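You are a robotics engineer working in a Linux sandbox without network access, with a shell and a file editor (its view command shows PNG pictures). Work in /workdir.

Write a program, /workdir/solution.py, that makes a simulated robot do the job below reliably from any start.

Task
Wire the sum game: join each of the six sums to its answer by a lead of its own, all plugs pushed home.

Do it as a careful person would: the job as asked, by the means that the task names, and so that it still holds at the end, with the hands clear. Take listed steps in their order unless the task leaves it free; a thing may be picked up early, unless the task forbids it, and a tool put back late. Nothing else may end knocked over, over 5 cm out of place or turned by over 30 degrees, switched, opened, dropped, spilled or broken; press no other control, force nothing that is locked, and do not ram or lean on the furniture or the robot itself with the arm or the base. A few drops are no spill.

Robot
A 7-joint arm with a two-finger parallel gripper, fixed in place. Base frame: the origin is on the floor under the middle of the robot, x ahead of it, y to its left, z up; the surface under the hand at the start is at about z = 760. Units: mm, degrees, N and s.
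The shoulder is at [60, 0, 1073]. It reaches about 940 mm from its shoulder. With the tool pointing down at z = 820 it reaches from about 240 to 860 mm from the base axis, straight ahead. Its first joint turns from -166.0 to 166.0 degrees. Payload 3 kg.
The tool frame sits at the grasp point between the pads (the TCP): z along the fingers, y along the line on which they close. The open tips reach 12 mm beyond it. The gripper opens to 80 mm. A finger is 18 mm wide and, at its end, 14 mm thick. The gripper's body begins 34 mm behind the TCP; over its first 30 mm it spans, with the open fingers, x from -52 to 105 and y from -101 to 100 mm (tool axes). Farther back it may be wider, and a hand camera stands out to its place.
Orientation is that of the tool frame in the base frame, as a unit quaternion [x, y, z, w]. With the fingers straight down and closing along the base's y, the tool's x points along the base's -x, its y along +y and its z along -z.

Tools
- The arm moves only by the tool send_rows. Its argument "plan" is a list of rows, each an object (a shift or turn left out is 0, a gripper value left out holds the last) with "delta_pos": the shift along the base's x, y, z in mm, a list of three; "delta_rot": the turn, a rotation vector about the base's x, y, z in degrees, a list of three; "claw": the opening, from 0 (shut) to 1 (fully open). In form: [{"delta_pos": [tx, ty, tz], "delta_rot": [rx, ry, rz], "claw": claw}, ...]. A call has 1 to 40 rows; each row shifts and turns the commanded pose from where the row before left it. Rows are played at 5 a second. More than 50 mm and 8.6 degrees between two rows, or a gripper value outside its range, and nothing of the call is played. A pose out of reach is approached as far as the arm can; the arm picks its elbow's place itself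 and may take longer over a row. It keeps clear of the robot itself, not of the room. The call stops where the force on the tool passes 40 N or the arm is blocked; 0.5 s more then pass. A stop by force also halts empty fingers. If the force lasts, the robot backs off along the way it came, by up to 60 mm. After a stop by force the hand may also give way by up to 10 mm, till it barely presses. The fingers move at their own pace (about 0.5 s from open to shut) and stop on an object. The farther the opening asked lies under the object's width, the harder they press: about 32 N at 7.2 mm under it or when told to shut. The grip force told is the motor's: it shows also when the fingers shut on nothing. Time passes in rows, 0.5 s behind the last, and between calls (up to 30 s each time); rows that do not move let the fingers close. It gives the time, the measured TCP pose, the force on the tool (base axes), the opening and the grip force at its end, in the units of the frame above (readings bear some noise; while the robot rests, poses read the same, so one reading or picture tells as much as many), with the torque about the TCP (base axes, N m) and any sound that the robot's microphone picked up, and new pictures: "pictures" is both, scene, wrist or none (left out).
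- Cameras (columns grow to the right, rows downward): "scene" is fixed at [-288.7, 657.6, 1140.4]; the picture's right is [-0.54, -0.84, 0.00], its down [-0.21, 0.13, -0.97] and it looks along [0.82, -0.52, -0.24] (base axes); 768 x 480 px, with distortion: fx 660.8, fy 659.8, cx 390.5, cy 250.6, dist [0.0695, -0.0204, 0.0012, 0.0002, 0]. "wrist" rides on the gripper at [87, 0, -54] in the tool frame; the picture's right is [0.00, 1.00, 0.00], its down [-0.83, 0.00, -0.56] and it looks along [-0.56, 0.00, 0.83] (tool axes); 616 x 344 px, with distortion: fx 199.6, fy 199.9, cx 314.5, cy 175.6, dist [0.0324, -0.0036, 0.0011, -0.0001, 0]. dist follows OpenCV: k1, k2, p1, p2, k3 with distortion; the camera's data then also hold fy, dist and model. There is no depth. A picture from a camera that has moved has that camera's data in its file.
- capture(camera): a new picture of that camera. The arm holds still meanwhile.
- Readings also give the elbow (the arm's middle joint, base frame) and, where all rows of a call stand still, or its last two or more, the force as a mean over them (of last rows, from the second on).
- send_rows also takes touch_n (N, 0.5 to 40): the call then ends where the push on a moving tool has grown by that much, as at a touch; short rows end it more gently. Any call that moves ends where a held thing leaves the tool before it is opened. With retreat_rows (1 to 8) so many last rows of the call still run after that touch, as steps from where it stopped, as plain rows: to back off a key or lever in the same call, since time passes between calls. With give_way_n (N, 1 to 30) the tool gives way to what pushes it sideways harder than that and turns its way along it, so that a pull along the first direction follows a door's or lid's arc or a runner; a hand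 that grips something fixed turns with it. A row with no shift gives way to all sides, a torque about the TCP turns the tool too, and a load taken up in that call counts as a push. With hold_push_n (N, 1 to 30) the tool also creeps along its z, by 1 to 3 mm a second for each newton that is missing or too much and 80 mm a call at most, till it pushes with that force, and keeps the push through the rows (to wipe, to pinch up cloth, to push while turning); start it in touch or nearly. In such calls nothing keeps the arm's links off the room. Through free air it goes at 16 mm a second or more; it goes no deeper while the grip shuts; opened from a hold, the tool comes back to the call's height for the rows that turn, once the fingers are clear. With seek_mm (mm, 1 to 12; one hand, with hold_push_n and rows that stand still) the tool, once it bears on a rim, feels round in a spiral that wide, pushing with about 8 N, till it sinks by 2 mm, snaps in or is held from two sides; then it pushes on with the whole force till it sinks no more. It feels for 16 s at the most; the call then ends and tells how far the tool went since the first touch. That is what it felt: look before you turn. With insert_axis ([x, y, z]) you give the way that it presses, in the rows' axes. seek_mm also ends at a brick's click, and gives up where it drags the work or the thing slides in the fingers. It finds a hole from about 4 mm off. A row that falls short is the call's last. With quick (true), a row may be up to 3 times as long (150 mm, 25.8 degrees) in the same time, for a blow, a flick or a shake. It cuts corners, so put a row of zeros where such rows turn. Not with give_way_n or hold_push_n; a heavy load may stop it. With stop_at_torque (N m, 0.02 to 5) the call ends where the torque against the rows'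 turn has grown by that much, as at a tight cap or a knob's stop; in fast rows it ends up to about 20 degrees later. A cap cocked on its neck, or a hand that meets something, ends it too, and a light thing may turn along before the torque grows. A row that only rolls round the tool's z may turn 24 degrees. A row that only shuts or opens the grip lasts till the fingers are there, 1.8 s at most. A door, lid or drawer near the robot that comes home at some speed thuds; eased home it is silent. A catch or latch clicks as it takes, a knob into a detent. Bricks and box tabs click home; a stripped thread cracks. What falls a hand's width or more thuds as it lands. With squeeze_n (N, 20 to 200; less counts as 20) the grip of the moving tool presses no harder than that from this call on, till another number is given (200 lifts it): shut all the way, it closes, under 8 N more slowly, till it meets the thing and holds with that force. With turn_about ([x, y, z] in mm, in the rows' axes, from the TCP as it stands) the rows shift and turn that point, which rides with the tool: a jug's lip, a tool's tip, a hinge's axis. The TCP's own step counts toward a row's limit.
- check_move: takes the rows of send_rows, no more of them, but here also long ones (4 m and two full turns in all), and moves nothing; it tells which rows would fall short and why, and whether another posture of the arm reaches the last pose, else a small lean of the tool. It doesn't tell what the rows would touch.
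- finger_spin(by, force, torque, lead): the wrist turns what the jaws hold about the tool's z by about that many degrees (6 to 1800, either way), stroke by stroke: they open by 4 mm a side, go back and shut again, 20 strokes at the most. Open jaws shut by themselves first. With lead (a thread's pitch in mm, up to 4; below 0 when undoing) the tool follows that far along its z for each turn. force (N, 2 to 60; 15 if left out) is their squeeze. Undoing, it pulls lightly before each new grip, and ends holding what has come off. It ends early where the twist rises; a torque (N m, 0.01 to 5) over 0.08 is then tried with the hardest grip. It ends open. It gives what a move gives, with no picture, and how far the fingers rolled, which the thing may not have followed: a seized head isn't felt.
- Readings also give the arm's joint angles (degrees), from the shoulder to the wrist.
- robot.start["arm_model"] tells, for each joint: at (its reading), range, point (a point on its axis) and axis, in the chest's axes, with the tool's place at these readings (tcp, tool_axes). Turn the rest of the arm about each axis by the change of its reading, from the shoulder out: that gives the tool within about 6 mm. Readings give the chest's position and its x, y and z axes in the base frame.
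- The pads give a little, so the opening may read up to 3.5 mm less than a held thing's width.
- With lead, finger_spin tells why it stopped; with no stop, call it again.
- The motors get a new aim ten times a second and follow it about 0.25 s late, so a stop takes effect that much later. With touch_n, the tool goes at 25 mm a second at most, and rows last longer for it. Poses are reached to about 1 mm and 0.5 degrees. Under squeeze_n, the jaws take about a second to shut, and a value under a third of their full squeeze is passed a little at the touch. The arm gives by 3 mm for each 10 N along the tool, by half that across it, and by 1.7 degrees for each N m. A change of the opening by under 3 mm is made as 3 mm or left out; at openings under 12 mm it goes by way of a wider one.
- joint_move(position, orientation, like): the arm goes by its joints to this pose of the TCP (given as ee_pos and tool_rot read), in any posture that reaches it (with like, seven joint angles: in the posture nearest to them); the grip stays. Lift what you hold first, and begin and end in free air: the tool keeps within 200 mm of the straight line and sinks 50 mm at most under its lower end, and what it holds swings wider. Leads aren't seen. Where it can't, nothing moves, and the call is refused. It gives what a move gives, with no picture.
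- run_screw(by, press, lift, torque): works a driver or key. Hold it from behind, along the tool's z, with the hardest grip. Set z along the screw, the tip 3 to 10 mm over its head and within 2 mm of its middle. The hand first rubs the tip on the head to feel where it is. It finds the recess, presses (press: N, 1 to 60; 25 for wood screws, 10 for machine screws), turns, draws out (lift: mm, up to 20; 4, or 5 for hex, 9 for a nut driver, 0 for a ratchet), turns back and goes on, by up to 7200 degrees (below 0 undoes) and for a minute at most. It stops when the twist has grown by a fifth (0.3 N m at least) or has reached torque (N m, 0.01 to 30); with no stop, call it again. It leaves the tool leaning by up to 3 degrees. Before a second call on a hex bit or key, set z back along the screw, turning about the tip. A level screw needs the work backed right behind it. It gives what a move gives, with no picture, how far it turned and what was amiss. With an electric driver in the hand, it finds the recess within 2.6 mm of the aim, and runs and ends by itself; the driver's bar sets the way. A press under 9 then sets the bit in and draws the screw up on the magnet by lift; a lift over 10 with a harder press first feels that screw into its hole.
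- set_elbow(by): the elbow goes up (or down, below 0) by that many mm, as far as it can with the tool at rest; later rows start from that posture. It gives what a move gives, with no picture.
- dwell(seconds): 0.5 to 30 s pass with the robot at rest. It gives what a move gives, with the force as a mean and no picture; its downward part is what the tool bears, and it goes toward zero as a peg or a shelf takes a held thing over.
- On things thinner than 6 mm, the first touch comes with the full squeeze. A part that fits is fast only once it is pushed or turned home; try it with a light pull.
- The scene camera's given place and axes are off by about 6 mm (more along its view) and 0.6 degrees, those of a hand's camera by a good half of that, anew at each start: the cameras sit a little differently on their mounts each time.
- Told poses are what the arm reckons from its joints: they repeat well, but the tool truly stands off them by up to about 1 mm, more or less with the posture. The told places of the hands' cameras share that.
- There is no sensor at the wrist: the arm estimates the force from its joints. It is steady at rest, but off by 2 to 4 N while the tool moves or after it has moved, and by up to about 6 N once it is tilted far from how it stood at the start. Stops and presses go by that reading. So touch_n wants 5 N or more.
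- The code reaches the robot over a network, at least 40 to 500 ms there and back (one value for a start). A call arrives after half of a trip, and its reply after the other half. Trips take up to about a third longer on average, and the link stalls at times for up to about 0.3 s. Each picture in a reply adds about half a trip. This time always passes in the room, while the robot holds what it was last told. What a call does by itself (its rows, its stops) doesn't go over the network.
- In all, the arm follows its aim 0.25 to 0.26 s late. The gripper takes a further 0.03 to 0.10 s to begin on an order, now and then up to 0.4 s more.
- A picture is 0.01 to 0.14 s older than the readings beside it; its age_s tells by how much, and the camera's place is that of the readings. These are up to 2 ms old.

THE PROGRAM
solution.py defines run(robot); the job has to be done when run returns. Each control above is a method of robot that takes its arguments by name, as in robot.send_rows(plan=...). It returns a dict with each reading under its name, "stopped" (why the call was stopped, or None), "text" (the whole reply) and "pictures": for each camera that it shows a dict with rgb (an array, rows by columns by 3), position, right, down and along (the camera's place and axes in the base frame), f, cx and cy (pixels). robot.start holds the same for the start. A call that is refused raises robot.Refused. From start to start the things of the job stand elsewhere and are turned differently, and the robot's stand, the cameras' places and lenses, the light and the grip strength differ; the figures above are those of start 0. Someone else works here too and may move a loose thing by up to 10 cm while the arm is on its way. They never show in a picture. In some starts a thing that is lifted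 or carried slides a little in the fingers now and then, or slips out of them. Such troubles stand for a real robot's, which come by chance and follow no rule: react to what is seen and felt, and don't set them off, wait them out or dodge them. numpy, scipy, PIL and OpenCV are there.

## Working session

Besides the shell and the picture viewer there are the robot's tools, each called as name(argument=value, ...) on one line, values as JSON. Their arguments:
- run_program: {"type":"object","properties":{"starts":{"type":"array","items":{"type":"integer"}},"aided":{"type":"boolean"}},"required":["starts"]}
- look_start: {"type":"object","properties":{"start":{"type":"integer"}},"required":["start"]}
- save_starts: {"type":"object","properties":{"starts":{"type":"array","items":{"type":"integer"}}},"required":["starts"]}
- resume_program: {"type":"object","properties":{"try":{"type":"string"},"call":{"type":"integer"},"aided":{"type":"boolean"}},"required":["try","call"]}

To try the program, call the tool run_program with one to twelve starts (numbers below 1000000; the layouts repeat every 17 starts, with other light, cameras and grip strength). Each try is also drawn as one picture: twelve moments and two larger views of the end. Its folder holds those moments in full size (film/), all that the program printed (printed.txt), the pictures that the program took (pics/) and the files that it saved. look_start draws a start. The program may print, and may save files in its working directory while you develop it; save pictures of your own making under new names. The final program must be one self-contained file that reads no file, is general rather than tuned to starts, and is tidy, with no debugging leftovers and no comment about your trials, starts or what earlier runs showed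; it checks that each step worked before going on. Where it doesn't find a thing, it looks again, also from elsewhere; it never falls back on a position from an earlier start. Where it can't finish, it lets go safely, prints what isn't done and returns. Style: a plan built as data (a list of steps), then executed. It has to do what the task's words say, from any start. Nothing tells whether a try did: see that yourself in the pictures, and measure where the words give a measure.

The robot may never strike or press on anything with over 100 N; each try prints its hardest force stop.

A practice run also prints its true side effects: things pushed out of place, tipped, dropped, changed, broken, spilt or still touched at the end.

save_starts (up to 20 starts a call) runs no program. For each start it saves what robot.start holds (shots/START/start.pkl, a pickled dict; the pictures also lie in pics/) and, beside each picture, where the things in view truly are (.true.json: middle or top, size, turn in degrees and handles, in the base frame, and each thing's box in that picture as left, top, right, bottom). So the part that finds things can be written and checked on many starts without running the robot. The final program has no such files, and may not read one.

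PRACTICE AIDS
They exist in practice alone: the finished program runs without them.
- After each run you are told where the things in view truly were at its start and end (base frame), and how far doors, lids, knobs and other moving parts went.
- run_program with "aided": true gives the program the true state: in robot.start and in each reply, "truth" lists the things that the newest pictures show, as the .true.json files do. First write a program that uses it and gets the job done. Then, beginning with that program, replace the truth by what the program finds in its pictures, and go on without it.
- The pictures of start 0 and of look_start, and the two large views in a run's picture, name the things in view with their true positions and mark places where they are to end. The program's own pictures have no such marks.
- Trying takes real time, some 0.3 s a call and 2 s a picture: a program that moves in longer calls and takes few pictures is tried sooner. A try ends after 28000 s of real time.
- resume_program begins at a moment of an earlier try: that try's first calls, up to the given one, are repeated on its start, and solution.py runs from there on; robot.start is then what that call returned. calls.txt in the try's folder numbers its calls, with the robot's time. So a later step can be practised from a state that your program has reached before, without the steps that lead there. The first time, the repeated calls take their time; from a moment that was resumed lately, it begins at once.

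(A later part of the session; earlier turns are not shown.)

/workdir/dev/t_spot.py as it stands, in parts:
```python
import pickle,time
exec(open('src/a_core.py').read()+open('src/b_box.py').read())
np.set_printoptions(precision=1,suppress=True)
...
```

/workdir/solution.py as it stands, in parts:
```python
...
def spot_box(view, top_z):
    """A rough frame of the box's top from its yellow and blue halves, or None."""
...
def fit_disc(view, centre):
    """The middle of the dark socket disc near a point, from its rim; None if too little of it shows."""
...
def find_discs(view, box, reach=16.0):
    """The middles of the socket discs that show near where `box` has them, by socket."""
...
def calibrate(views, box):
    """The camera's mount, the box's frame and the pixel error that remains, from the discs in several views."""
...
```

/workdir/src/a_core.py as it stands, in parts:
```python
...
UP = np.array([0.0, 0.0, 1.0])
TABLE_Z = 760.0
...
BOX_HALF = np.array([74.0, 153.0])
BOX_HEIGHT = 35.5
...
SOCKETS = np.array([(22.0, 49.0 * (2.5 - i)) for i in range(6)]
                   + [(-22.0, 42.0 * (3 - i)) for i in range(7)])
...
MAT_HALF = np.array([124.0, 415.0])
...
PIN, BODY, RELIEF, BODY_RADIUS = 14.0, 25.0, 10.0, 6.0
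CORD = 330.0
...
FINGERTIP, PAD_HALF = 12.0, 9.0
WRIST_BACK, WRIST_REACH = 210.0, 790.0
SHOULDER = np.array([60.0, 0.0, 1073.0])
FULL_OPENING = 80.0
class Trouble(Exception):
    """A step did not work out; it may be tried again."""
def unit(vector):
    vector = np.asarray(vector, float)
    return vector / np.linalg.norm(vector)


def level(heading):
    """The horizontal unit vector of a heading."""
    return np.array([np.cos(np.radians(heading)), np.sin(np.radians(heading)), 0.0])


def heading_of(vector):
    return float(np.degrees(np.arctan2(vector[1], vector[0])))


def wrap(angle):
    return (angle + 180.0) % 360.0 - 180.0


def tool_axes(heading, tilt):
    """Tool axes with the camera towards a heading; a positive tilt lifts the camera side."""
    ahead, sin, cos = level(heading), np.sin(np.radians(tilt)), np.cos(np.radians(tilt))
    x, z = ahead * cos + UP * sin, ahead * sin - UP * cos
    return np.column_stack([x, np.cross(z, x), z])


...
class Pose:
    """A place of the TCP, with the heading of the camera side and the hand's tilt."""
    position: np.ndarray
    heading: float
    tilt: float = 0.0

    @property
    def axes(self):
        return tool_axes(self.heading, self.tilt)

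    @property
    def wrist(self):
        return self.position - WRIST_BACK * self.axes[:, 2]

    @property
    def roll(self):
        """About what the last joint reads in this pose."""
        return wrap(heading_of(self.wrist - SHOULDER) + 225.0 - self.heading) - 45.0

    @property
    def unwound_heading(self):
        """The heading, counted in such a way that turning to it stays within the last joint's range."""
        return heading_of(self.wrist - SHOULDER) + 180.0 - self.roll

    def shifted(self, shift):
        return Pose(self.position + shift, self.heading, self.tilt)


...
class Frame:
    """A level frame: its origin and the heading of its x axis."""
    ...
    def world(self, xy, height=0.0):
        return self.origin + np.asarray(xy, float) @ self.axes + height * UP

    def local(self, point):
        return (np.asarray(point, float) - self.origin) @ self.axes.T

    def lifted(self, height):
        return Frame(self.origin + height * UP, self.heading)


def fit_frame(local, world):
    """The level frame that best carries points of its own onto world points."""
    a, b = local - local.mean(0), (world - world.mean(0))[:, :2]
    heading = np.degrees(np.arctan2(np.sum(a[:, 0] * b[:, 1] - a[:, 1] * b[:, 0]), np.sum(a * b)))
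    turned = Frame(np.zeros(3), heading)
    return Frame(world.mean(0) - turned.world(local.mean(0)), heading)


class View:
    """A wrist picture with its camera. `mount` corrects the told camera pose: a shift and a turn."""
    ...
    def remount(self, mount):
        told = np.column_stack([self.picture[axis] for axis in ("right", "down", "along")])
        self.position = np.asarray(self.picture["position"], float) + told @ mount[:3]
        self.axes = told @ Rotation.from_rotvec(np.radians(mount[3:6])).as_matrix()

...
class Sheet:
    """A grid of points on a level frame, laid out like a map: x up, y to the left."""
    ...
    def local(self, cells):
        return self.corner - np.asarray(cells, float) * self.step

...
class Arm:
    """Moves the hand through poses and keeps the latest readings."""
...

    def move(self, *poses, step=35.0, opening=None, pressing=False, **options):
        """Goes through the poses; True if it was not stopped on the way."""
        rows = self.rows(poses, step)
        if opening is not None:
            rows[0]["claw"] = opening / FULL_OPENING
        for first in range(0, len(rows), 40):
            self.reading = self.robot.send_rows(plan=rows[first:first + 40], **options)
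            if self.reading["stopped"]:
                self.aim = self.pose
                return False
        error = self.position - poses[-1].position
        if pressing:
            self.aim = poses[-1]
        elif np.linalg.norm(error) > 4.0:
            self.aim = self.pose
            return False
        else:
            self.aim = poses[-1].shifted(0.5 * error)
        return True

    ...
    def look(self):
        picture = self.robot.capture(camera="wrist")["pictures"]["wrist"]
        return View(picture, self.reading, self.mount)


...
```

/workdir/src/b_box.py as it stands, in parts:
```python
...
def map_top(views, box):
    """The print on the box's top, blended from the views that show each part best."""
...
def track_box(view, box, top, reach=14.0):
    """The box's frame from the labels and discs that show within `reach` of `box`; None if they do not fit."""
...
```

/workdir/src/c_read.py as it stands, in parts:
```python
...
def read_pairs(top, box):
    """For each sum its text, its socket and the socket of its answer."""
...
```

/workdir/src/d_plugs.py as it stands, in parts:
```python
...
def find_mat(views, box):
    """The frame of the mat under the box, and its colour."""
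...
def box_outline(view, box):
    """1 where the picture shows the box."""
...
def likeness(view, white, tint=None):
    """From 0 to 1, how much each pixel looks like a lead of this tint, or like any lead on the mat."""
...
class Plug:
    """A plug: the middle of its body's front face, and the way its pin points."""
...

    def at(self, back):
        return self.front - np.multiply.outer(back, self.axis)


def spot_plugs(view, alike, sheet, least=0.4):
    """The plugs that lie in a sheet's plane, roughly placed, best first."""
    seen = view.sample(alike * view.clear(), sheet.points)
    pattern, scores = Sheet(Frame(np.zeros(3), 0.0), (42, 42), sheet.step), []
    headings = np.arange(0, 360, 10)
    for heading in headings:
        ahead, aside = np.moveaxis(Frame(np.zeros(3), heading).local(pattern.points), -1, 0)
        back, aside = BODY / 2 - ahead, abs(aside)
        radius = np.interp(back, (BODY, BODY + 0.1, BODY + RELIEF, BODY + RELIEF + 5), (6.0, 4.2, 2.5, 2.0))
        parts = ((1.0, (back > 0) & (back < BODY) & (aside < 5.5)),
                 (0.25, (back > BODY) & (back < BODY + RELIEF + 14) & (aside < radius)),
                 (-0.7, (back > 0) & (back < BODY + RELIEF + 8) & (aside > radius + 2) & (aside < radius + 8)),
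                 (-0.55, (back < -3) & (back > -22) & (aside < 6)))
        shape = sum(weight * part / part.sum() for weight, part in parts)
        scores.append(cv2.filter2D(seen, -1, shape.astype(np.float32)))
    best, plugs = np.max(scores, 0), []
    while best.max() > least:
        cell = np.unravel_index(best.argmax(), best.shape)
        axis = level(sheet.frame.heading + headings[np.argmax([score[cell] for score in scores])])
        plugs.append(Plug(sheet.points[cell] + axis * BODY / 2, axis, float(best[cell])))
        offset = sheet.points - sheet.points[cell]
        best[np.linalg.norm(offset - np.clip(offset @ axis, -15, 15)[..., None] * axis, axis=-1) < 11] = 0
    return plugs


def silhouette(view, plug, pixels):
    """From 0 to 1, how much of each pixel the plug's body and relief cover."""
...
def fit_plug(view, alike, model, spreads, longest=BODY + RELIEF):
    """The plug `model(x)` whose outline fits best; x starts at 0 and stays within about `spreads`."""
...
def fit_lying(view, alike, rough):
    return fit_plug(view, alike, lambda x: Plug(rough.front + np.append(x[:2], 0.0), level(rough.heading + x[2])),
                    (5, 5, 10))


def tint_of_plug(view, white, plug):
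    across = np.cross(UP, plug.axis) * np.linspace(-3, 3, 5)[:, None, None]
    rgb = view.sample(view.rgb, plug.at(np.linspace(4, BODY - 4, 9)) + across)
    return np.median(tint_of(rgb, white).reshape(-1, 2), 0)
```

```bash
cd /workdir; python3 - <<'EOF'
s=open('src/d_plugs.py').read()
s=s.replace("least=0.4","least=0.65").replace("np.clip(offset @ axis, -15, 15)","np.clip(offset @ axis, -22, 15)")
s=s.replace('''    def at(self, back):
        return self.front - np.multiply.outer(back, self.axis)
''','''    def at(self, back):
        return self.front - np.multiply.outer(back, self.axis)

    def distance(self, points):
        """How far points are from the plug's axis, seen from above."""
        back = np.clip((self.front - points) @ self.axis, -PIN, BODY + RELIEF)
        return np.linalg.norm((points - self.at(back))[..., :2], axis=-1)

    def in_tool(self, position, axes):
        return Plug((self.front - position) @ axes, self.axis @ axes, self.score)

    def from_tool(self, position, axes):
        return Plug(position + axes @ self.front, axes @ self.axis, self.score)
''')
s=s.replace('''def tint_of_plug(''','''def fit_standing(view, alike, socket):
    """The plug that stands in a socket; its front tells how far it is from home."""
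    fits = [fit_plug(view, alike, lambda x: Plug(socket + x + UP * height, -UP), (0.3, 0.3, 8.0))
            for height in (0.0, 6.0, 12.0)]
    return max(fits, key=lambda plug: plug.score)


def fit_held(view, alike, held, swings):
    """The plug between the pads, in the tool frame; it may have swung or slid there since it was `held`."""
    pivot = held.at((held.front[2] - FINGERTIP + 3.0) / max(held.axis[2], 0.5))
    length, angle = np.linalg.norm(held.front - pivot), np.degrees(np.arctan2(held.axis[0], held.axis[2]))

    def model(x, swing):
        turn = np.radians(angle + swing + x[2])
        axis = np.array([np.sin(turn), 0.0, np.cos(turn)])
        return Plug(pivot + (0.0, x[0], 0.0) + (length + x[1]) * axis, axis).from_tool(view.tcp, view.tool)

    fits = [fit_plug(view, alike, lambda x: model(x, swing), (2.0, 4.0, 8.0), longest=BODY - 6) for swing in swings]
    return max(fits, key=lambda plug: plug.score).in_tool(view.tcp, view.tool)


def tint_of_plug(''')
open('src/d_plugs.py','w').write(s)

s=open('src/a_core.py').read()
s=s[:s.index('    def move(self')]+'''    def move(self, *poses, step=35.0, opening=None, **options):
        """Goes through the poses; True if it was not stopped on the way."""
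        rows = self.rows(poses, step)
        if opening is not None:
            rows[0]["claw"] = opening / FULL_OPENING
        for first in range(0, len(rows), 40):
            self.reading = self.robot.send_rows(plan=rows[first:first + 40], **options)
            if self.reading["stopped"]:
                self.aim = self.pose
                return False
        self.aim = poses[-1]
        return True

    def go(self, *poses, **options):
        """Goes through the poses in free air."""
        if not self.move(*poses, **options):
            raise Trouble(f"the arm was stopped: {self.reading['stopped']}")
        error = self.position - poses[-1].position
        self.aim = self.aim.shifted(0.5 * error)
        if np.linalg.norm(error) > 6.0:
            self.aim = self.pose
            raise Trouble("the arm fell short of a pose")

    def travel(self, goal, height, **options):
        """Goes to a goal by way of a height; wide turns are made with the hand upright."""
        start = self.aim
        first = start.shifted(UP * max(height - start.position[2], 0.0))
        last = goal.shifted(UP * max(height - goal.position[2], 0.0))
        poses = [first]
        if abs(goal.unwound_heading - start.unwound_heading) > 60.0:
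            way = last.position - first.position
            poses += [Pose(first.position + 0.2 * way, start.heading, min(start.tilt, 10.0)),
                      Pose(first.position + 0.8 * way, goal.heading, min(goal.tilt, 10.0))]
        self.go(*poses, last, goal, **options)

    def lower(self, depth, force, step=1.5):
        """Lowers the hand till it meets a force; True if it did."""
        return not self.move(self.aim.shifted(-UP * depth), step=step, touch_n=force)

    def lift(self, height, **options):
        self.go(self.aim.shifted(UP * height), step=12.0, **options)

    def grip(self, opening, **options):
        self.reading = self.robot.send_rows(plan=[{"claw": opening / FULL_OPENING}, {}], **options)
        if self.reading["stopped"]:
            self.aim = self.pose

    def look(self):
        self.reading = self.robot.dwell(seconds=0.5)
        picture = self.robot.capture(camera="wrist")["pictures"]["wrist"]
        return View(picture, self.reading, self.mount)


def viewpoint(target, heading, distance, tilt=25.0):
    """A pose within reach whose camera looks at a point from a distance, well clear of the fingers."""
    in_tool = np.array([87.0, 0.0, -54.0]) + distance * unit([-0.42, 0.0, 0.91])
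    for lean in np.arange(tilt, -11.0, -5.0):
        pose = Pose(np.asarray(target, float) - tool_axes(heading, lean) @ in_tool, heading, lean)
        if pose.feasible:
            return pose
    outward = pose.wrist - SHOULDER
    return pose.shifted(unit(outward) * min(WRIST_REACH - np.linalg.norm(outward), 0.0))
'''
s=s.replace('''    def shifted(self, shift):''','''    @property
    def feasible(self):
        """Within reach and within the last joint's range, and with the wrist not stretched straight."""
        outward = self.wrist - SHOULDER
        lean = self.tilt * np.cos(np.radians(self.heading - heading_of(outward)))
        return np.linalg.norm(outward) < WRIST_REACH and -195.0 < self.roll < 108.0 and lean < 16.0

    def shifted(self, shift):''').replace("210.0, 790.0","210.0, 782.0")
open('src/a_core.py','w').write(s)
EOF
cat > src/e_bench.py <<'EOF'


# ---------------------------------------------------------------- choosing grips and places

PICK_OPENING = 24.0
REAR_GRIP = 17.5
STANDING = Plug(np.array([-3.0, 0.0, 30.5]), np.array([0.0, 0.0, 1.0]))


def block(*ranges):
    """A grid of points that fills a block."""
    sides = [np.linspace(low, high, int(np.ceil((high - low) / 8.0)) + 1) for low, high in ranges]
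    return np.stack(np.meshgrid(*sides), -1).reshape(-1, 3)


HAND = np.vstack([
    block((-PAD_HALF, PAD_HALF), (PICK_OPENING / 2, PICK_OPENING / 2 + 14), (-12, FINGERTIP)),
    block((-PAD_HALF, PAD_HALF), (-PICK_OPENING / 2 - 14, -PICK_OPENING / 2), (-12, FINGERTIP)),
    block((-17, 17), (-101, 101), (-36, -36)),
    block((-32, 32), (-101, 101), (-64, -64)),
    block((-52, -20), (-32, 32), (-53, -45)),
    block((70, 105), (-22, 22), (-44, -36)),
])


def pad_exit(tilt):
    """Where the axis of a lying plug leaves the pads, in the tool frame, with the fingertips on the mat."""
    return np.array([BODY_RADIUS / np.sin(np.radians(tilt)) - PAD_HALF, 0.0, FINGERTIP])


@dataclass
class Grip:
    """A way to take a lying plug. One with a steep tilt takes its rear, so that it can be stood up."""
    tilt: float
    turn: float

    @property
    def by_rear(self):
        return self.tilt > 30.0

    def pose(self, plug):
        heading, tilt = plug.heading + self.turn, np.radians(self.tilt)
        axes = tool_axes(heading, self.tilt)
        if self.by_rear:
            return Pose(plug.at(REAR_GRIP) - axes @ pad_exit(self.tilt), heading, self.tilt)
        depth = FINGERTIP + (PAD_HALF * np.sin(tilt) - BODY_RADIUS) / np.cos(tilt)
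        return Pose(plug.at(BODY / 2) - depth * axes[:, 2], heading, self.tilt)


GRIPS = sorted((Grip(tilt, turn) for tilt in (45, 40, 35) for turn in (0, -8, 8, -16, 16, -24, 24)),
               key=lambda grip: 0.5 * abs(grip.turn) - grip.tilt)
GRIPS += [Grip(tilt, flip + turn) for turn in (0, -12, 12, -24, 24) for tilt in (15, 0) for flip in (0, 180)]


@dataclass
class Lead:
    """A lead: its colour, where a loose plug of it was last, and the sockets that it is in."""
    tint: np.ndarray
    place: np.ndarray
    sockets: list = field(default_factory=list)


@dataclass
class Bench:
    """What is known of the work place."""
    box: Frame
    top: np.ndarray
    mat: Frame
    white: np.ndarray
    leads: list = field(default_factory=list)
    lying: list = field(default_factory=list)

    @property
    def filled(self):
        return [socket for lead in self.leads for socket in lead.sockets]

    def socket(self, index):
        return self.box.world(SOCKETS[index])

    def on_box(self, points, margin=0.0):
        return np.all(abs(self.box.local(points)) < BOX_HALF + margin, -1)

    def ground(self, points, taken):
        """The height that the hand has to keep above. Other things stand close behind and beside the mat."""
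        x, y = self.mat.local(points).T
        beyond = np.maximum(x - MAT_HALF[0], abs(y) - MAT_HALF[1])
        height = self.mat.origin[2] + np.select([beyond > 140, beyond > 70, beyond > 36], [190, 70, 47], -2.0)
        height[self.on_box(points, 4.0)] = self.box.origin[2] + (3.0 if not self.on_box(taken.front) else -2.0)
        for index in self.filled:
            near = np.linalg.norm((points - self.socket(index))[:, :2], axis=1) < BODY_RADIUS + 7
            height[near] = self.box.origin[2] + BODY + RELIEF + 3
        for plug in self.lying:
            if plug.distance(taken.at(BODY / 2)) > BODY_RADIUS:
                near = plug.distance(points) < BODY_RADIUS + 3
                height[near] = np.maximum(height[near], plug.front[2] + BODY_RADIUS + 1)
        return height

    def allows(self, grip, plug):
        pose = grip.pose(plug)
        if not pose.feasible:
            return False
        points = pose.position + HAND @ pose.axes.T
        return bool(np.all(points[:, 2] > self.ground(points, plug)))

    def best_grip(self, plug):
        return next((grip for grip in GRIPS if self.allows(grip, plug)), None)

    def free_spot(self, side, socket, grip=None):
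        """Where a plug can be taken with ease, within the cord's reach of a socket, its cord towards the box."""
        def merit(plug):
            astray = [Plug(plug.front + level(way) * 20, level(plug.heading + turn))
                      for way, turn in ((0, 25), (90, -25), (180, 25), (270, -25), (90, 25), (270, 25))]
            ease = np.mean([any(self.allows(grip, other) for grip in GRIPS[:7]) for other in astray])
            room = min([np.min(other.distance(plug.at(np.array([0.0, BODY])))) for other in self.lying] + [70.0])
            span = np.linalg.norm((plug.front - self.socket(socket))[:2])
            return ease + room / 70 - max(span - CORD + 45, 0) / 20 - self.mat.local(plug.front)[0] / 200

        spots = [Plug(self.mat.world((x, side * y), BODY_RADIUS), level(self.mat.heading + side * heading))
                 for x in (-80, -40, 0) for y in (300, 270, 330, 240) for heading in (135, 155, 115)]
        return max(spots, key=lambda plug: merit(plug) - 10 * (grip is not None and not self.allows(grip, plug)))

    def wall(self, side):
        """A free place on an end wall of the box, at the height of its top, and the heading towards it."""
        def room(x):
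            way = self.box.world([(x, side * (BOX_HALF[1] + out)) for out in (0, 15)])
            return min([np.min(plug.distance(way)) for plug in self.lying] + [20.0])

        return self.box.world((max((0, -15, 15, -30, 30), key=room), side * BOX_HALF[1])), self.box.heading - side * 90

    def approaches(self, socket):
        """Headings for the camera at a socket, those with the freest line of sight first."""
        def hindrance(turn):
            sight = self.socket(socket) + np.outer((15, 30, 45, 60), level(self.box.heading + 180 + turn))
            gaps = [np.linalg.norm(sight - self.socket(other), axis=1).min() for other in self.filled if other != socket]
            return abs(turn) / 15 - min(gaps + [20.0])

        headings = [self.box.heading + 180 + turn for turn in sorted((0, -25, 25, -50, 50, -75, 75), key=hindrance)]
        return [heading for heading in headings if Pose(self.socket(socket) + UP * 50, heading).feasible]
EOF
cat > src/f_work.py <<'EOF'


# ---------------------------------------------------------------- the steps

TRAVEL = 110.0
GENTLE, FIRM = 20, 200
BOX_VIEWS = (((0, 110), 85, 150, 0), ((0, 85), 30, 165, 28), ((0, 0), 0, 160, 30), ((0, 0), 0, 260, 10),
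             ((0, -85), -30, 165, 28), ((0, -110), -75, 150, 0))


class Worker:
    """The steps of the job. Each one checks its result and raises Trouble if it is not as it should be."""

    def __init__(self, robot):
        self.arm = Arm(robot)
        self.bench = None
        self.grip = None
        self.held = None
        self.finds = [np.zeros(2)]

    # ---- looking

    def travel(self, goal, **options):
        top = self.bench.box.origin[2] if self.bench else TABLE_Z + 45
        self.arm.travel(goal, top + TRAVEL, **options)

    def look_at(self, target, heading, distance, tilt=25.0):
        self.travel(viewpoint(target, heading, distance, tilt), opening=None if self.held else FULL_OPENING)
        return self.arm.look()

    def look_out(self):
        """A first frame of the box, from high up, and the view that shows it."""
        top = TABLE_Z + 45
        guess = spot_box(View(self.arm.robot.start["pictures"]["wrist"], self.arm.reading, self.arm.mount), top) \
            if self.bench is None else self.bench.box
        bearing = heading_of(guess.origin if guess else self.arm.position)
        for turn in (0, -30, 30, -60, 60):
            self.travel(Pose(level(bearing + turn) * 570 + UP * (top + 235), bearing + turn + 180, 20))
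            view = self.arm.look()
            box = spot_box(view, top)
            discs = find_discs(view, box) if box else {}
            if len(discs) >= 8:
                return fit_frame(SOCKETS[list(discs)], np.array(list(discs.values()))), view
        raise Trouble("the box is not to be seen")

    def survey(self):
        """Finds the box, the mat and the leads, and returns the sums with their sockets."""
        self.bench = None
        box, overview = self.look_out()
        views = [self.look_at(box.world(xy), box.heading + 180 + turn, distance, tilt)
                 for xy, turn, distance, tilt in BOX_VIEWS]
        for _ in range(2):
            self.arm.mount, box, error = calibrate(views, box)
        if error > 0.8:
            raise Trouble("the views of the box do not agree")
        top = map_top(views, box)
        pairs = read_pairs(top, box)
        overview.remount(self.arm.mount)
        ends = [self.look_at(box.world((-30, side * 265), -BOX_HEIGHT), box.heading + 180 + side * 15, 280)
                for side in (-1, 1)]
        self.bench = Bench(box, top, *find_mat([overview, views[3]] + ends, box))
        for view, side in zip(ends, (-1, 1)):
            self.note_plugs(view, side)
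            for plug in self.bench.lying:
                tint = tint_of_plug(view, self.bench.white, plug)
                if (self.side_of(plug.front) == side and plug.score > 0.72
                        and all(np.linalg.norm(tint - lead.tint) > 0.3 for lead in self.bench.leads)):
                    self.bench.leads.append(Lead(tint, plug.front))
        if len(self.bench.leads) != len(pairs):
            raise Trouble(f"{len(self.bench.leads)} leads are seen for {len(pairs)} sums")
        return pairs

    def side_of(self, point):
        return 1 if self.bench.box.local(point)[1] > 0 else -1

    def note_plugs(self, view, side):
        """Notes the plugs that lie on one half of the mat."""
        bench = self.bench
        sheet = Sheet(bench.mat.lifted(BODY_RADIUS), MAT_HALF / (1, 2) - 3, 1.5, (0, side * MAT_HALF[1] / 2))
        rough = spot_plugs(view, likeness(view, bench.white) * (1 - box_outline(view, bench.box)), sheet, 0.75)
        fits = [fit_lying(view, likeness(view, bench.white, tint_of_plug(view, bench.white, plug)), plug)
                for plug in rough]
        bench.lying = [plug for plug in bench.lying if self.side_of(plug.front) != side]
        bench.lying += [plug for plug in fits if plug.score > 0.65 and not bench.on_box(plug.at(BODY / 2), 12)]

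    def follow_box(self, view):
        """Brings the box's frame up to date from a view, and from others if need be; returns how far it moved."""
        bench = self.bench
        box = track_box(view, bench.box, bench.top)
        for turn in (0, -40, 40):
            if box is None:
                view = self.look_at(bench.box.origin, bench.box.heading + 180 + turn, 230, 15)
                guesses = (bench.box, spot_box(view, bench.box.origin[2]))
                box = next(filter(None, (track_box(view, guess, bench.top) for guess in guesses if guess)), None)
        if box is None:
            raise Trouble("the box is not to be seen")
        moved = np.linalg.norm(box.world(SOCKETS) - bench.box.world(SOCKETS), axis=1).max()
        bench.box = box
        return moved

    def loose_plugs(self, view, lead, centre, reach):
        """The lead's plugs that lie within reach of a point, on the mat or on the box."""
        bench, plugs = self.bench, []
        alike = likeness(view, bench.white, lead.tint)
        pixels = np.stack(np.indices(alike.shape)[::-1], -1).astype(float)
        for socket in lead.sockets:
            alike = alike * (1 - silhouette(view, Plug(bench.socket(socket), -UP), pixels))
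        on_box = box_outline(view, bench.box)
        for frame, shown in ((bench.mat, 1 - on_box), (bench.box, on_box)):
            sheet = Sheet(frame.lifted(BODY_RADIUS), (reach, reach), 1.5, frame.local(centre))
            fits = [fit_lying(view, alike, plug) for plug in spot_plugs(view, alike * shown, sheet)]
            plugs += [plug for plug in fits if plug.score > 0.62
                      and bench.on_box(plug.at(BODY / 2)) == (frame is bench.box)]
        return sorted(plugs, key=lambda plug: -plug.score)[:2 - len(lead.sockets)]

    def find(self, lead):
        """The lead's loose plug that is easiest to take, and the grip for it."""
        bench = self.bench
        side = self.side_of(lead.place)
        places = [(lead.place, 15 * side), (bench.mat.world((0, side * 250)), -45 * side), (bench.box.origin, 0),
                  (bench.mat.world((0, -side * 250)), -15 * side), (bench.mat.world((-100, 0)), 40)]
        for place, turn in places:
            view = self.look_at(place, bench.mat.heading + 180 + turn, 260)
            bench.box = track_box(view, bench.box, bench.top) or bench.box
            self.note_plugs(view, self.side_of(place))
            choices = [(plug, bench.best_grip(plug)) for plug in self.loose_plugs(view, lead, place, 200)]
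            choices = [(plug, grip) for plug, grip in choices if grip]
            if choices:
                return min(choices, key=lambda choice: GRIPS.index(choice[1]) + 0.01 * bench.mat.local(choice[0].front)[0])
        raise Trouble("no plug of the lead is seen where it can be taken")

    def see_held(self, view, lead, swings=(0,)):
        plug = fit_held(view, likeness(view, self.bench.white, lead.tint), self.held, swings)
        if self.arm.opening < 9.0 or plug.score < 0.5:
            raise Trouble("the plug is no longer held by its body")
        return plug

    # ---- handling

    def take(self, lead, socket):
        """Takes a loose plug of the lead by its rear; one that lies badly for that is first moved."""
        for _ in range(3):
            self.pick(lead)
            if self.grip.by_rear:
                return
            self.put_down(lead, socket)
        raise Trouble("the plug does not come to lie well")

    def pick(self, lead):
        arm, bench = self.arm, self.bench
        plug, grip = self.find(lead)
        for _ in range(3):
            lead.place = plug.front
            self.travel(grip.pose(plug).shifted(UP * 60), opening=PICK_OPENING)
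            near = self.loose_plugs(arm.look(), lead, plug.front, 70)
            if not near:
                raise Trouble("the plug is not where it was seen")
            before, plug = plug, min(near, key=lambda other: np.linalg.norm(other.front - plug.front))
            if np.linalg.norm(plug.front - before.front) < 15 and plug.axis @ before.axis > 0.9 and bench.allows(grip, plug):
                break
            grip = bench.best_grip(plug)
            if grip is None:
                raise Trouble("there is no room to take the plug")
        else:
            raise Trouble("the plug does not lie still")
        pose = grip.pose(plug)
        arm.go(pose.shifted(UP * 40), pose.shifted(UP * 8), step=15.0)
        arm.go(pose.shifted(UP * 6))
        for _ in range(2):
            if arm.position[2] > pose.position[2] + 2.0:
                arm.lower(arm.position[2] - pose.position[2] + 3.0, 7.0)
        if arm.position[2] > pose.position[2] + 4.5:
            raise Trouble("something is in the way of the hand")
        arm.grip(0.0, squeeze_n=GENTLE)
        if not 9.5 < arm.opening < 12.5:
            arm.grip(PICK_OPENING)
            raise Trouble("the fingers did not close on the plug alone")
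        aligned = Plug(plug.front, level(pose.heading + 180 * (abs(grip.turn) > 90)))
        self.grip, self.held = grip, aligned.in_tool(arm.position, arm.axes)
        self.held.front[1] = 0.0
        bench.lying = [other for other in bench.lying if other.distance(plug.at(BODY / 2)) > BODY_RADIUS]
        arm.lift(50.0)

    def put_down(self, lead, socket):
        """Lays the held plug where it is easy to take again."""
        arm, bench = self.arm, self.bench
        grip = Grip(self.grip.tilt, 180 * (abs(self.grip.turn) > 90))
        anchor = (lead.sockets + [socket])[0]
        spot = bench.free_spot(self.side_of(bench.socket(anchor) if lead.sockets else arm.position), anchor, grip)
        self.travel(grip.pose(spot).shifted(UP * 30))
        arm.lower(30.0, 7.0, step=3.0)
        arm.grip(PICK_OPENING)
        self.held, lead.place = None, spot.front
        arm.lift(50.0)

    def stand_up(self, lead, socket):
        """Strokes the pin along an end wall of the box, so that the plug swings in line with the fingers."""
        arm, bench = self.arm, self.bench
        side = self.side_of(arm.position)
        for _ in range(3):
            wall, heading = bench.wall(side)
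            self.travel(Pose(wall + UP * TRAVEL - level(heading) * 10, heading, 20.0))
            view = arm.look()
            seen = self.see_held(view, lead)
            if self.follow_box(view) < 15.0:
                break
        wall, heading = bench.wall(side)
        ahead, pivot = level(heading), pad_exit(self.grip.tilt)
        length = np.linalg.norm(seen.at(-PIN) - pivot) - 1.5

        def pose(done, back=0.0):
            slope = np.radians(self.grip.tilt + (90 - self.grip.tilt) * done)
            out = 2 + length * np.cos(slope) + back - 2 * done
            height = -20 + 14 * done + length * np.sin(slope) - 1.3 * back / np.tan(slope)
            return Pose(wall - ahead * out + UP * height - tool_axes(heading, 0) @ pivot, heading)

        self.travel(pose(0, 4).shifted(UP * 45 - ahead * 5))
        arm.go(pose(0, 4), step=8.0)
        arm.move(*[pose(done) for done in np.linspace(0, 1, 13)], step=2.0, squeeze_n=GENTLE)
        arm.go(arm.aim.shifted(-ahead * 6), step=3.0, squeeze_n=FIRM)
        self.held = Plug(STANDING.front + (0, 0, length - 30), STANDING.axis)
        arm.lift(40.0)
        lead.place = wall - ahead * 40
        self.see_held(arm.look(), lead, (0, 20))

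    def lay_out(self, lead, socket):
        """Lifts the lead till its other plug hangs free, and lays that one where it is easy to take."""
        arm, bench = self.arm, self.bench
        spot = bench.free_spot(self.side_of(arm.position), socket)
        heading = arm.aim.heading
        foot = spot.at(-PIN) + level(heading) * 35
        arm.go(arm.aim.shifted(UP * 40), Pose(foot + UP * 350, heading), step=20.0)
        arm.robot.dwell(seconds=1.0)
        arc = ((0, 310), (45, 275), (110, 235), (170, 180), (205, 140))
        arm.go(*[Pose(foot - spot.axis * way + UP * height, heading) for way, height in arc], step=15.0)
        lead.place = spot.front

    def insert(self, lead, socket):
        """Feels the pin into a socket and pushes it in."""
        arm, bench = self.arm, self.bench
        heading = bench.approaches(socket)[0]

        def over(point, height, tilt=0.0):
            return Pose(point + UP * height - tool_axes(heading, tilt) @ self.held.at(-PIN), heading, tilt)

        for _ in range(3):
            self.travel(over(bench.socket(socket), 16.0))
            view = arm.look()
            seen = self.see_held(view, lead, (0, 20))
            if self.follow_box(view) < 10.0 and np.linalg.norm(arm.position - view.tcp) < 1.0:
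                break
        hole = bench.socket(socket)
        disc = fit_disc(view, hole)
        if disc is not None and np.linalg.norm(disc - hole) < 1.5:
            hole = disc

        arm.go(over(hole + level(heading + 90) * 7, 10.0), step=6.0)
        if not arm.lower(22.0, 7.0):
            raise Trouble("the pin did not meet the box")
        self.held = self.felt(seen, view, hole[2])
        swing = np.degrees(np.arctan2(self.held.axis[0], self.held.axis[2]))
        arm.lift(5.0)
        if not -25.0 < swing < 12.0:
            raise Trouble("the plug does not stand straight in the fingers")
        tilt = float(np.clip(-swing, -7.0, 25.0))

        frame, misses = Frame(hole, heading), []
        for _ in range(16):
            target = over(frame.world(next_probe(np.median(self.finds, 0), misses)), 3.0, tilt)
            arm.go(target, step=4.0)
            if np.linalg.norm((arm.position - target.position)[:2]) > 0.4:
                arm.go(target)
            arm.lower(10.0, 9.0, step=1.0)
            tip = self.held.from_tool(arm.position, arm.axes).at(-PIN)
            if tip[2] < hole[2] - 2.4:
                break
            misses.append(frame.local(tip))
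            arm.lift(3.0 + hole[2] - tip[2])
        else:
            raise Trouble("the pin does not find the hole")
        self.finds.append(frame.local(tip))
        arm.lower(tip[2] - hole[2] + PIN + 6.0, 16.0)
        view = arm.look()
        plug = fit_standing(view, likeness(view, bench.white, lead.tint), hole)
        if plug.score < 0.5 or plug.front[2] > hole[2] + PIN / 2:
            raise Trouble("the pin did not go in")
        arm.grip(18.0)
        self.held = None
        lead.sockets.append(socket)

    def felt(self, seen, view, height):
        """The held plug, from the line of sight to its front and from the height at which its pin touches."""
        eye = (view.position - view.tcp) @ view.tool
        pivot = np.array([STANDING.front[0], seen.front[1], FINGERTIP - 3.0])
        fronts = seen.front + np.outer(np.arange(-15, 15, 0.1), unit(seen.front - eye))
        plugs = [Plug(front, unit(front - pivot)) for front in fronts]
        position, axes = self.arm.position, self.arm.axes
        return min(plugs, key=lambda plug: abs(plug.from_tool(position, axes).at(-PIN)[2] - height))

    def press(self, lead, socket):
        """Presses a plug home on its shoulder."""
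        arm, bench = self.arm, self.bench
        hole, heading = bench.socket(socket), arm.aim.heading
        shoulder = Pose(hole + UP * (BODY + FINGERTIP), heading)
        arm.go(shoulder.shifted(UP * 8), step=4.0)
        arm.grip(8.6, squeeze_n=GENTLE)
        met = arm.lower(22.0, 30.0, step=1.5)
        gap = arm.position[2] - shoulder.position[2]
        arm.lift(3.0)
        arm.grip(18.0)
        arm.go(shoulder.shifted(UP * 50), step=12.0)
        view = arm.look()
        plug = fit_standing(view, likeness(view, bench.white, lead.tint), hole)
        if not met or abs(gap) > 2.0 or plug.score < 0.5:
            raise Trouble("the plug is not home")


def next_probe(likely, misses):
    """Where the hole most likely is, given the places where the pin has missed it."""
    grid = np.stack(np.mgrid[-6:6.1:0.2, -6:6.1:0.2], -1)
    chance = (1 + np.sum(((grid - likely) / (2.2, 1.3)) ** 2, -1)) ** -2.5
    for miss in misses:
        chance *= 1 - 0.95 * np.exp(-(np.linalg.norm(grid - miss, axis=-1) / 1.0) ** 4)
    chance = ndimage.gaussian_filter(chance, 2.5)
    return grid[np.unravel_index(chance.argmax(), chance.shape)]
EOF
cat > src/g_run.py <<'EOF'


# ---------------------------------------------------------------- the plan

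@dataclass
class Step:
    """Putting one plug of a lead into one socket, by a series of the worker's actions."""
    name: str
    lead: Lead
    socket: int
    actions: tuple


def make_plan(bench, pairs):
    """Front leads go first, and each lead starts at the socket that is nearest to its end of the box."""
    leads = sorted(bench.leads, key=lambda lead: bench.mat.local(lead.place)[0])

    def nearest_first(lead, sockets):
        return sorted(sockets, key=lambda socket: np.linalg.norm(bench.socket(socket) - lead.place))

    def span(order):
        return sum(np.sum((bench.socket(nearest_first(lead, sockets)[0]) - lead.place) ** 2)
                   for lead, (_, *sockets) in zip(leads, order))

    plan = []
    for lead, (text, *sockets) in zip(leads, min(itertools.permutations(pairs), key=span)):
        first, second = nearest_first(lead, sockets)
        plan += [Step(f"the first plug for {text}", lead, first, ("take", "stand_up", "lay_out", "insert", "press")),
                 Step(f"the second plug for {text}", lead, second, ("take", "stand_up", "insert", "press"))]
    return plan


def run(robot):
    worker = Worker(robot)
    pairs = worker.survey()
    for step in make_plan(worker.bench, pairs):
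        for attempt in range(3):
            try:
                for action in step.actions:
                    getattr(worker, action)(step.lead, step.socket)
                break
            except Trouble as trouble:
                print(f"{step.name}: {trouble}")
                worker.arm.lift(40.0)
                if worker.held:
                    worker.put_down(step.lead, step.socket)
                if step.socket in step.lead.sockets:
                    break
EOF
cat > dev/hooks.py <<'EOF'


# ---- practice only
import pickle, traceback, functools
np.set_printoptions(precision=1, suppress=True, linewidth=200)
LOG = open('log.txt', 'w', buffering=1)
def log(*a): print(*a, file=LOG)
_print = print
def print(*a, **k):
    if 'file' not in k: log('!!', *a)
    _print(*a, **k)
class Spy:
    def __init__(s, robot):
        s.r = robot; s.start = robot.start; s.Refused = robot.Refused; s.n = 0; s.last = robot.start; s.calls = 0; s.truth = None; s.tag = ''
    def send_rows(s, **k):
        L = s.last = s.r.send_rows(**k); s.calls += 1
        o = ' '.join(f'{a[:2]}{b:g}' for a, b in k.items() if a != 'plan')
        log(f"   #{s.calls} t{L['time_s']:.0f} n{len(k['plan'])} p{L['ee_pos']} F{L['contact_force']} w{L['grip_width']} q{[round(q) for q in L['joint angles'][4:]]} {o} {(L['stopped'] or '')[:60]} {L.get('sound') or ''}")
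        return L
    def dwell(s, **k):
        L = s.last = s.r.dwell(**k); s.calls += 1
        return L
    def capture(s, **k):
        L = s.r.capture(**k); s.calls += 1; s.truth = L.get('truth')
        c = dict(L['pictures'][k['camera']]); c['rgb'] = cv2.imencode('.png', c['rgb'])[1]
        w = WORKER[0]
        pickle.dump(dict(cam=c, reading={a: s.last[a] for a in ('ee_pos', 'tool_rot', 'grip_width')}, truth=s.truth, mount=w.arm.mount, tag=s.tag, state=state(w)), open(f'v{s.n:03d}.pkl', 'wb'))
        near = ''
        if s.truth and w.held:
            R = w.arm.axes
            for t in s.truth:
                if t['name'].endswith('plug') and np.linalg.norm(np.array(t['centre']) - w.arm.position) < 35:
                    near += f" {t['name']} in tool {(np.array(t['centre']) - w.arm.position) @ R} tilt {t.get('tilt')}"
        log(f'   #{s.calls} pic v{s.n:03d}{near}'); s.n += 1
        return L
WORKER = []
def state(w):
    b = w.bench
    if b is None: return None
    return dict(box=(b.box.origin, b.box.heading), mat=(b.mat.origin, b.mat.heading), white=b.white, leads=[(l.tint, l.place, list(l.sockets)) for l in b.leads],
                lying=[(p.front, p.axis) for p in b.lying], held=w.held and (w.held.front, w.held.axis), grip=w.grip and (w.grip.tilt, w.grip.turn), lead=getattr(w, 'cur', None))
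def brief(x):
    b = WORKER[0].bench
    if isinstance(x, Plug):
        if np.linalg.norm(x.front) < 100: return f'Held({x.front} a{np.degrees(np.arctan2(x.axis[0], x.axis[2])):.1f} s{x.score:.2f})'
        return f'Plug({b.box.local(x.front)} z{x.front[2] - b.box.origin[2]:.1f} h{wrap(x.heading - b.box.heading):.0f} s{x.score:.2f})'
    if isinstance(x, (list, tuple)): return '[' + ', '.join(map(brief, x)) + ']'
    if isinstance(x, Frame): return f'Frame({x.origin} {x.heading:.1f})'
    if isinstance(x, Lead): return f'Lead{[id(l) for l in b.leads].index(id(x))}{x.tint}'
    if isinstance(x, float): return f'{x:.2f}'
    return str(x)
def watch(owner, name, step=False):
    f = getattr(owner, name) if owner else globals()[name]
    @functools.wraps(f)
    def g(*a, **k):
        if step:
            w = a[0]; w.arm.robot.tag = name; log(f'== {name}', brief(a[1:]), f'#{w.arm.robot.calls}')
            if len(a) > 1 and isinstance(a[1], Lead): w.cur = [id(l) for l in w.bench.leads].index(id(a[1]))
        r = f(*a, **k)
        if r is not None: log(f'  > {name}', brief(r))
        return r
    setattr(owner, name, g) if owner else globals().__setitem__(name, g)
for n in ('survey', 'pick', 'put_down', 'stand_up', 'lay_out', 'insert', 'press'): watch(Worker, n, True)
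for n in ('find', 'loose_plugs', 'follow_box', 'felt'): watch(Worker, n)
for n in ('fit_held', 'fit_standing', 'next_probe'): watch(None, n)
watch(Bench, 'free_spot')
_init = Worker.__init__
def init(s, robot): WORKER.append(s); s.bench = None; _init(s, robot)
Worker.__init__ = init
_run = run
def run(robot):
    spy = Spy(robot)
    try: _run(spy)
    except Exception:
        log(traceback.format_exc()); _print(traceback.format_exc()[-600:])
    if WORKER[0].bench: pickle.dump(WORKER[0].bench.top, open('top.pkl', 'wb'))
EOF
cat > dev/build.sh <<'EOF'
#!/bin/sh
# build.sh [extra dev files]: dev build; "final" gives the plain program
cd /workdir
if [ "$1" = final ]; then cat src/*.py > solution.py; else cat src/*.py dev/hooks.py "$@" > solution.py; fi
python3 -m py_compile solution.py && wc -l solution.py
EOF
chmod +x dev/build.sh
cat > dev/first2.py <<'EOF'
_mp = make_plan
def make_plan(bench, pairs): return _mp(bench, pairs)[:2]
EOF
dev/build.sh dev/first2.py
```

```text
1285 solution.py
```

run_program(starts=[0], aided=true)

```text
start 0: the program ran to its end; ended at 404 s after 225 calls; force stops 0; side effects: none; picture: runs/012_start0/film.png
truly, at the start (base frame, mm): red lead middle [454.0, 529.0, 772.0]; red plug middle [435.0, 430.0, 775.0], turned 105.0 degrees; red plug middle [473.0, 430.0, 775.0], turned 171.0 degrees; blue lead middle [529.0, 530.0, 772.0]; blue plug middle [511.0, 430.0, 775.0], turned 158.0 degrees; blue plug middle [549.0, 431.0, 775.0], turned 82.0 degrees; green lead middle [606.0, 530.0, 772.0]; green plug middle [587.0, 431.0, 775.0], turned 16.0 degrees; green plug middle [625.0, 431.0, 775.0], turned 168.0 degrees; orange lead middle [457.0, -100.0, 772.0]; orange plug middle [438.0, -1.0, 775.0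], turned 146.0 degrees; orange plug middle [475.0, -1.0, 775.0], turned 13.0 degrees; purple lead middle [533.0, -100.0, 772.0]; purple plug middle [514.0, -1.0, 775.0], turned 147.0 degrees; purple plug middle [551.0, 0.0, 775.0], turned 13.0 degrees; black lead middle [609.0, -99.0, 772.0]
truly, at the end (base frame, mm): red lead middle [608.0, 396.0, 811.0]; red plug middle [578.0, 482.0, 775.0], turned 121.0 degrees; red plug middle [540.0, 341.0, 822.0], turned -20.0 degrees; blue lead middle [532.0, 394.0, 797.0]; blue plug middle [563.0, 488.0, 775.0], turned -35.0 degrees; blue plug middle [591.0, 466.0, 776.0], turned -169.0 degrees; green lead middle [615.0, 531.0, 772.0]; green plug middle [594.0, 432.0, 775.0], turned -10.0 degrees; green plug middle [625.0, 431.0, 775.0], turned 172.0 degrees; orange lead middle [457.0, -100.0, 772.0]; orange plug middle [438.0, -1.0, 775.0], turned 146.0 degrees; orange plug middle [475.0, -1.0, 775.0], turned 13.0 degrees; purple lead middle [533.0, -100.0, 772.0]; purple plug middle [514.0, -1.0, 775.0], turned 147.0 degrees; purple plug middle [551.0, 0.0, 775.0], turned 13.0 degrees; black lead middle [609.0, -99.0, 772.0]
the first plug for 2*6=12: the pin did not go in
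the first plug for 2*6=12: the pin did not go in
the first plug for 2*6=12: the plug is not home
the second plug for 2*6=12: no plug of the lead is seen where it can be taken
the second plug for 2*6=12: no plug of the lead is seen where it can be taken
the second plug for 2*6=12: no plug of the lead is seen where it can be taken
```

```bash
cd /workdir; cat > dev/lg.sh <<'EOF'
#!/bin/sh
# lg.sh run_start from to : compact log
sed -n "${2:-1},${3:-9999}p" /workdir/runs/$1/log.txt | sed 's/stopped in row \([0-9]*\): the force on the tool changed.*/TOUCH\1/; s/, /,/g; s/  */ /g' | cut -c1-170
EOF
chmod +x dev/lg.sh; wc -l runs/012_start0/log.txt; dev/lg.sh 012_start0 18 85
```

```text
265 runs/012_start0/log.txt
 #25 t39 n18 p[568.9,491.9,967.9] F[-0.5,-1.6,-1.2] w79.9 q[10,93,24] 
 #27 pic v008
 > survey [[3+4=7,0,10],[9-5=4,1,12],[2*6=12,2,6],[8+7=15,3,9],[18/2=9,4,11],[14-8=6,5,7]]
== pick [Lead3[ 0.9 -0. ]] #27
 #28 t43 n5 p[490.3,436.1,949.7] F[-1.2,2.2,0.2] w79.9 q[12,82,23] 
 #30 pic v009
 > loose_plugs [Plug([-88.4 205.4] z-29.5 h-90 s0.84),Plug([-126.1 205.3] z-29.5 h-90 s0.83)]
 > find [Plug([-126.1 205.3] z-29.5 h-90 s0.83),Grip(tilt=45,turn=0)]
 #31 t50 n21 p[435.3,446.9,844.0] F[-2.2,0.6,-0.7] w23.4 q[-23,91,-24] 
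 #33 pic v010
 > loose_plugs [Plug([-126.1 205.2] z-29.5 h-90 s0.90)]
 #34 t54 n5 p[434.7,445.6,792.5] F[-0.2,0.0,-1.0] w23.4 q[-24,87,-22] 
 #35 t54 n1 p[434.5,445.6,790.1] F[-0.9,2.2,-1.2] w23.4 q[-24,87,-22] 
 #36 t57 n6 p[435.0,445.9,784.4] F[-0.6,1.0,1.1] w23.4 q[-24,86,-22] to7 TOUCH6
 #37 t58 n2 p[434.7,445.5,784.4] F[0.4,0.8,-1.2] w10.6 q[-24,86,-22] sq20 
 #38 t60 n5 p[434.6,445.5,834.5] F[-2.0,2.3,-2.3] w10.6 q[-24,90,-23] 
== stand_up [Lead3[ 0.9 -0. ],6] #38
 #39 t62 n9 p[561.2,378.1,915.2] F[-1.5,1.2,0.9] w10.6 q[-18,67,-40] 
 #41 pic v011 red plug in tool [ 4.3 -1.1 17.2] tilt 65
 > fit_held Held([12.7 0.4 24.5] a46.7 s0.95)
 > follow_box 0.32
 #42 t66 n6 p[560.3,400.0,858.5] F[-0.1,-1.8,-0.2] w10.6 q[-6,41,-48] 
 #43 t68 n6 p[559.5,395.5,813.1] F[-0.9,0.8,-1.5] w10.6 q[-6,37,-48] 
 #44 t74 n28 p[560.6,368.2,841.3] F[-0.4,2.0,-1.5] w10.9 q[-5,38,-51] sq20 
 #45 t75 n2 p[560.2,373.6,841.5] F[-0.4,-0.8,-1.0] w10.6 q[-5,38,-50] sq200 
 #46 t76 n4 p[560.2,373.5,881.5] F[-0.6,-0.8,-3.3] w10.6 q[-5,43,-51] 
 #48 pic v012 red plug in tool [-3.4 -0.9 20.6] tilt 3
 > fit_held Held([-3.2 0. 32.2] a-0.5 s0.88)
== lay_out [Lead3[ 0.9 -0. ],6] #48
 > free_spot Plug([-115.8 327.4] z-29.5 h155 s0.00)
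 #49 t82 n16 p[430.8,511.9,1125.4] F[1.0,-0.6,-2.2] w10.6 q[-4,74,-34] 
 #51 t89 n23 p[617.6,426.6,915.3] F[-1.9,-0.3,-0.8] w10.6 q[-6,54,-50] 
== insert [Lead3[ 0.9 -0. ],6] #51
 #52 t93 n17 p[535.5,341.3,866.4] F[-0.1,-0.8,0.6] w10.6 q[3,37,33] 
 #54 pic v013 red plug in tool [-4.6 -0.3 20.6] tilt 3
 > fit_held Held([-12.9 -0.1 36.6] a-19.7 s0.93)
 > follow_box 0.76
 #55 t96 n2 p[536.0,334.7,860.0] F[-0.9,1.5,0.0] w10.6 q[4,36,32] 
 #56 t98 n15 p[536.6,334.3,850.0] F[-1.4,0.1,0.4] w10.6 q[4,35,32] to7 TOUCH10
 > felt Held([-6.7 -0. 31.3] a-9.5 s0.00)
 #57 t99 n1 p[536.5,334.4,854.4] F[0.3,0.6,-1.1] w10.6 q[4,36,32] 
 > next_probe [0. 0.]
 #58 t100 n2 p[536.8,341.2,854.7] F[-1.8,-0.4,-1.5] w10.6 q[9,48,28] 
 #59 t101 n1 p[537.4,341.9,854.4] F[-1.3,-1.0,-1.8] w10.6 q[9,48,28] 
 #60 t103 n10 p[537.9,342.1,850.2] F[-1.6,0.2,-0.9] w10.6 q[9,47,28] to9 TOUCH9
 #61 t104 n1 p[537.5,341.5,853.5] F[-1.1,1.0,0.0] w10.6 q[8,48,28] 
 > next_probe [0.6 0.2]
 #62 t105 n1 p[537.1,341.0,853.5] F[-1.8,0.5,0.0] w10.6 q[9,48,28] 
 #63 t108 n10 p[537.8,340.9,849.9] F[-1.3,0.1,0.1] w10.6 q[9,48,28] to9 TOUCH9
 #64 t108 n1 p[537.4,341.1,853.7] F[-1.7,0.7,-1.8] w10.6 q[9,49,28] 
 > next_probe [ 1. -0.2]
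 #65 t109 n1 p[535.6,341.5,853.7] F[0.3,-0.6,-0.4] w10.6 q[8,47,28] 
 #66 t110 n1 p[535.7,341.6,853.6] F[0.3,-0.6,-0.4] w10.6 q[8,47,28] 
 #67 t112 n10 p[536.6,341.7,849.6] F[-1.5,0.8,2.5] w10.6 q[8,47,28] to9 TOUCH9
 #68 t113 n1 p[536.3,341.6,853.7] F[0.6,-0.9,-0.1] w10.6 q[8,48,28] 
 > next_probe [-1.4 0.4]
 #69 t114 n1 p[538.6,341.3,853.6] F[-2.3,0.3,-1.4] w10.6 q[8,48,28] 
 #70 t115 n1 p[538.5,341.4,853.8] F[-2.2,0.3,-1.4] w10.6 q[8,48,28] 
 #71 t118 n10 p[540.0,341.0,849.5] F[-1.9,1.3,0.0] w10.6 q[8,47,28] to9 TOUCH10
 #72 t118 n1 p[539.1,340.8,853.8] F[0.4,1.7,-2.6] w10.6 q[8,48,28] 
 > next_probe [-1.2 0.4]
 #73 t119 n1 p[538.5,341.4,853.5] F[-0.4,0.7,-1.0] w10.6 q[9,49,28] 
 #74 t120 n1 p[538.5,341.3,853.6] F[-0.5,0.7,-1.0] w10.6 q[9,49,28] 
 #75 t123 n10 p[538.4,341.0,848.9] F[-0.7,0.8,-1.0] w10.6 q[9,48,28] to9 TOUCH10
 #76 t124 n1 p[538.3,341.3,854.3] F[-0.9,-0.7,-1.9] w10.6 q[9,48,28] 
 > next_probe [1.8 0.2]
 #77 t124 n1 p[535.9,341.2,853.9] F[0.5,0.5,-0.4] w10.6 q[8,48,28] 
 #78 t127 n10 p[536.4,341.3,848.5] F[0.0,0.2,0.5] w10.6 q[8,47,28] to9 TOUCH10
```

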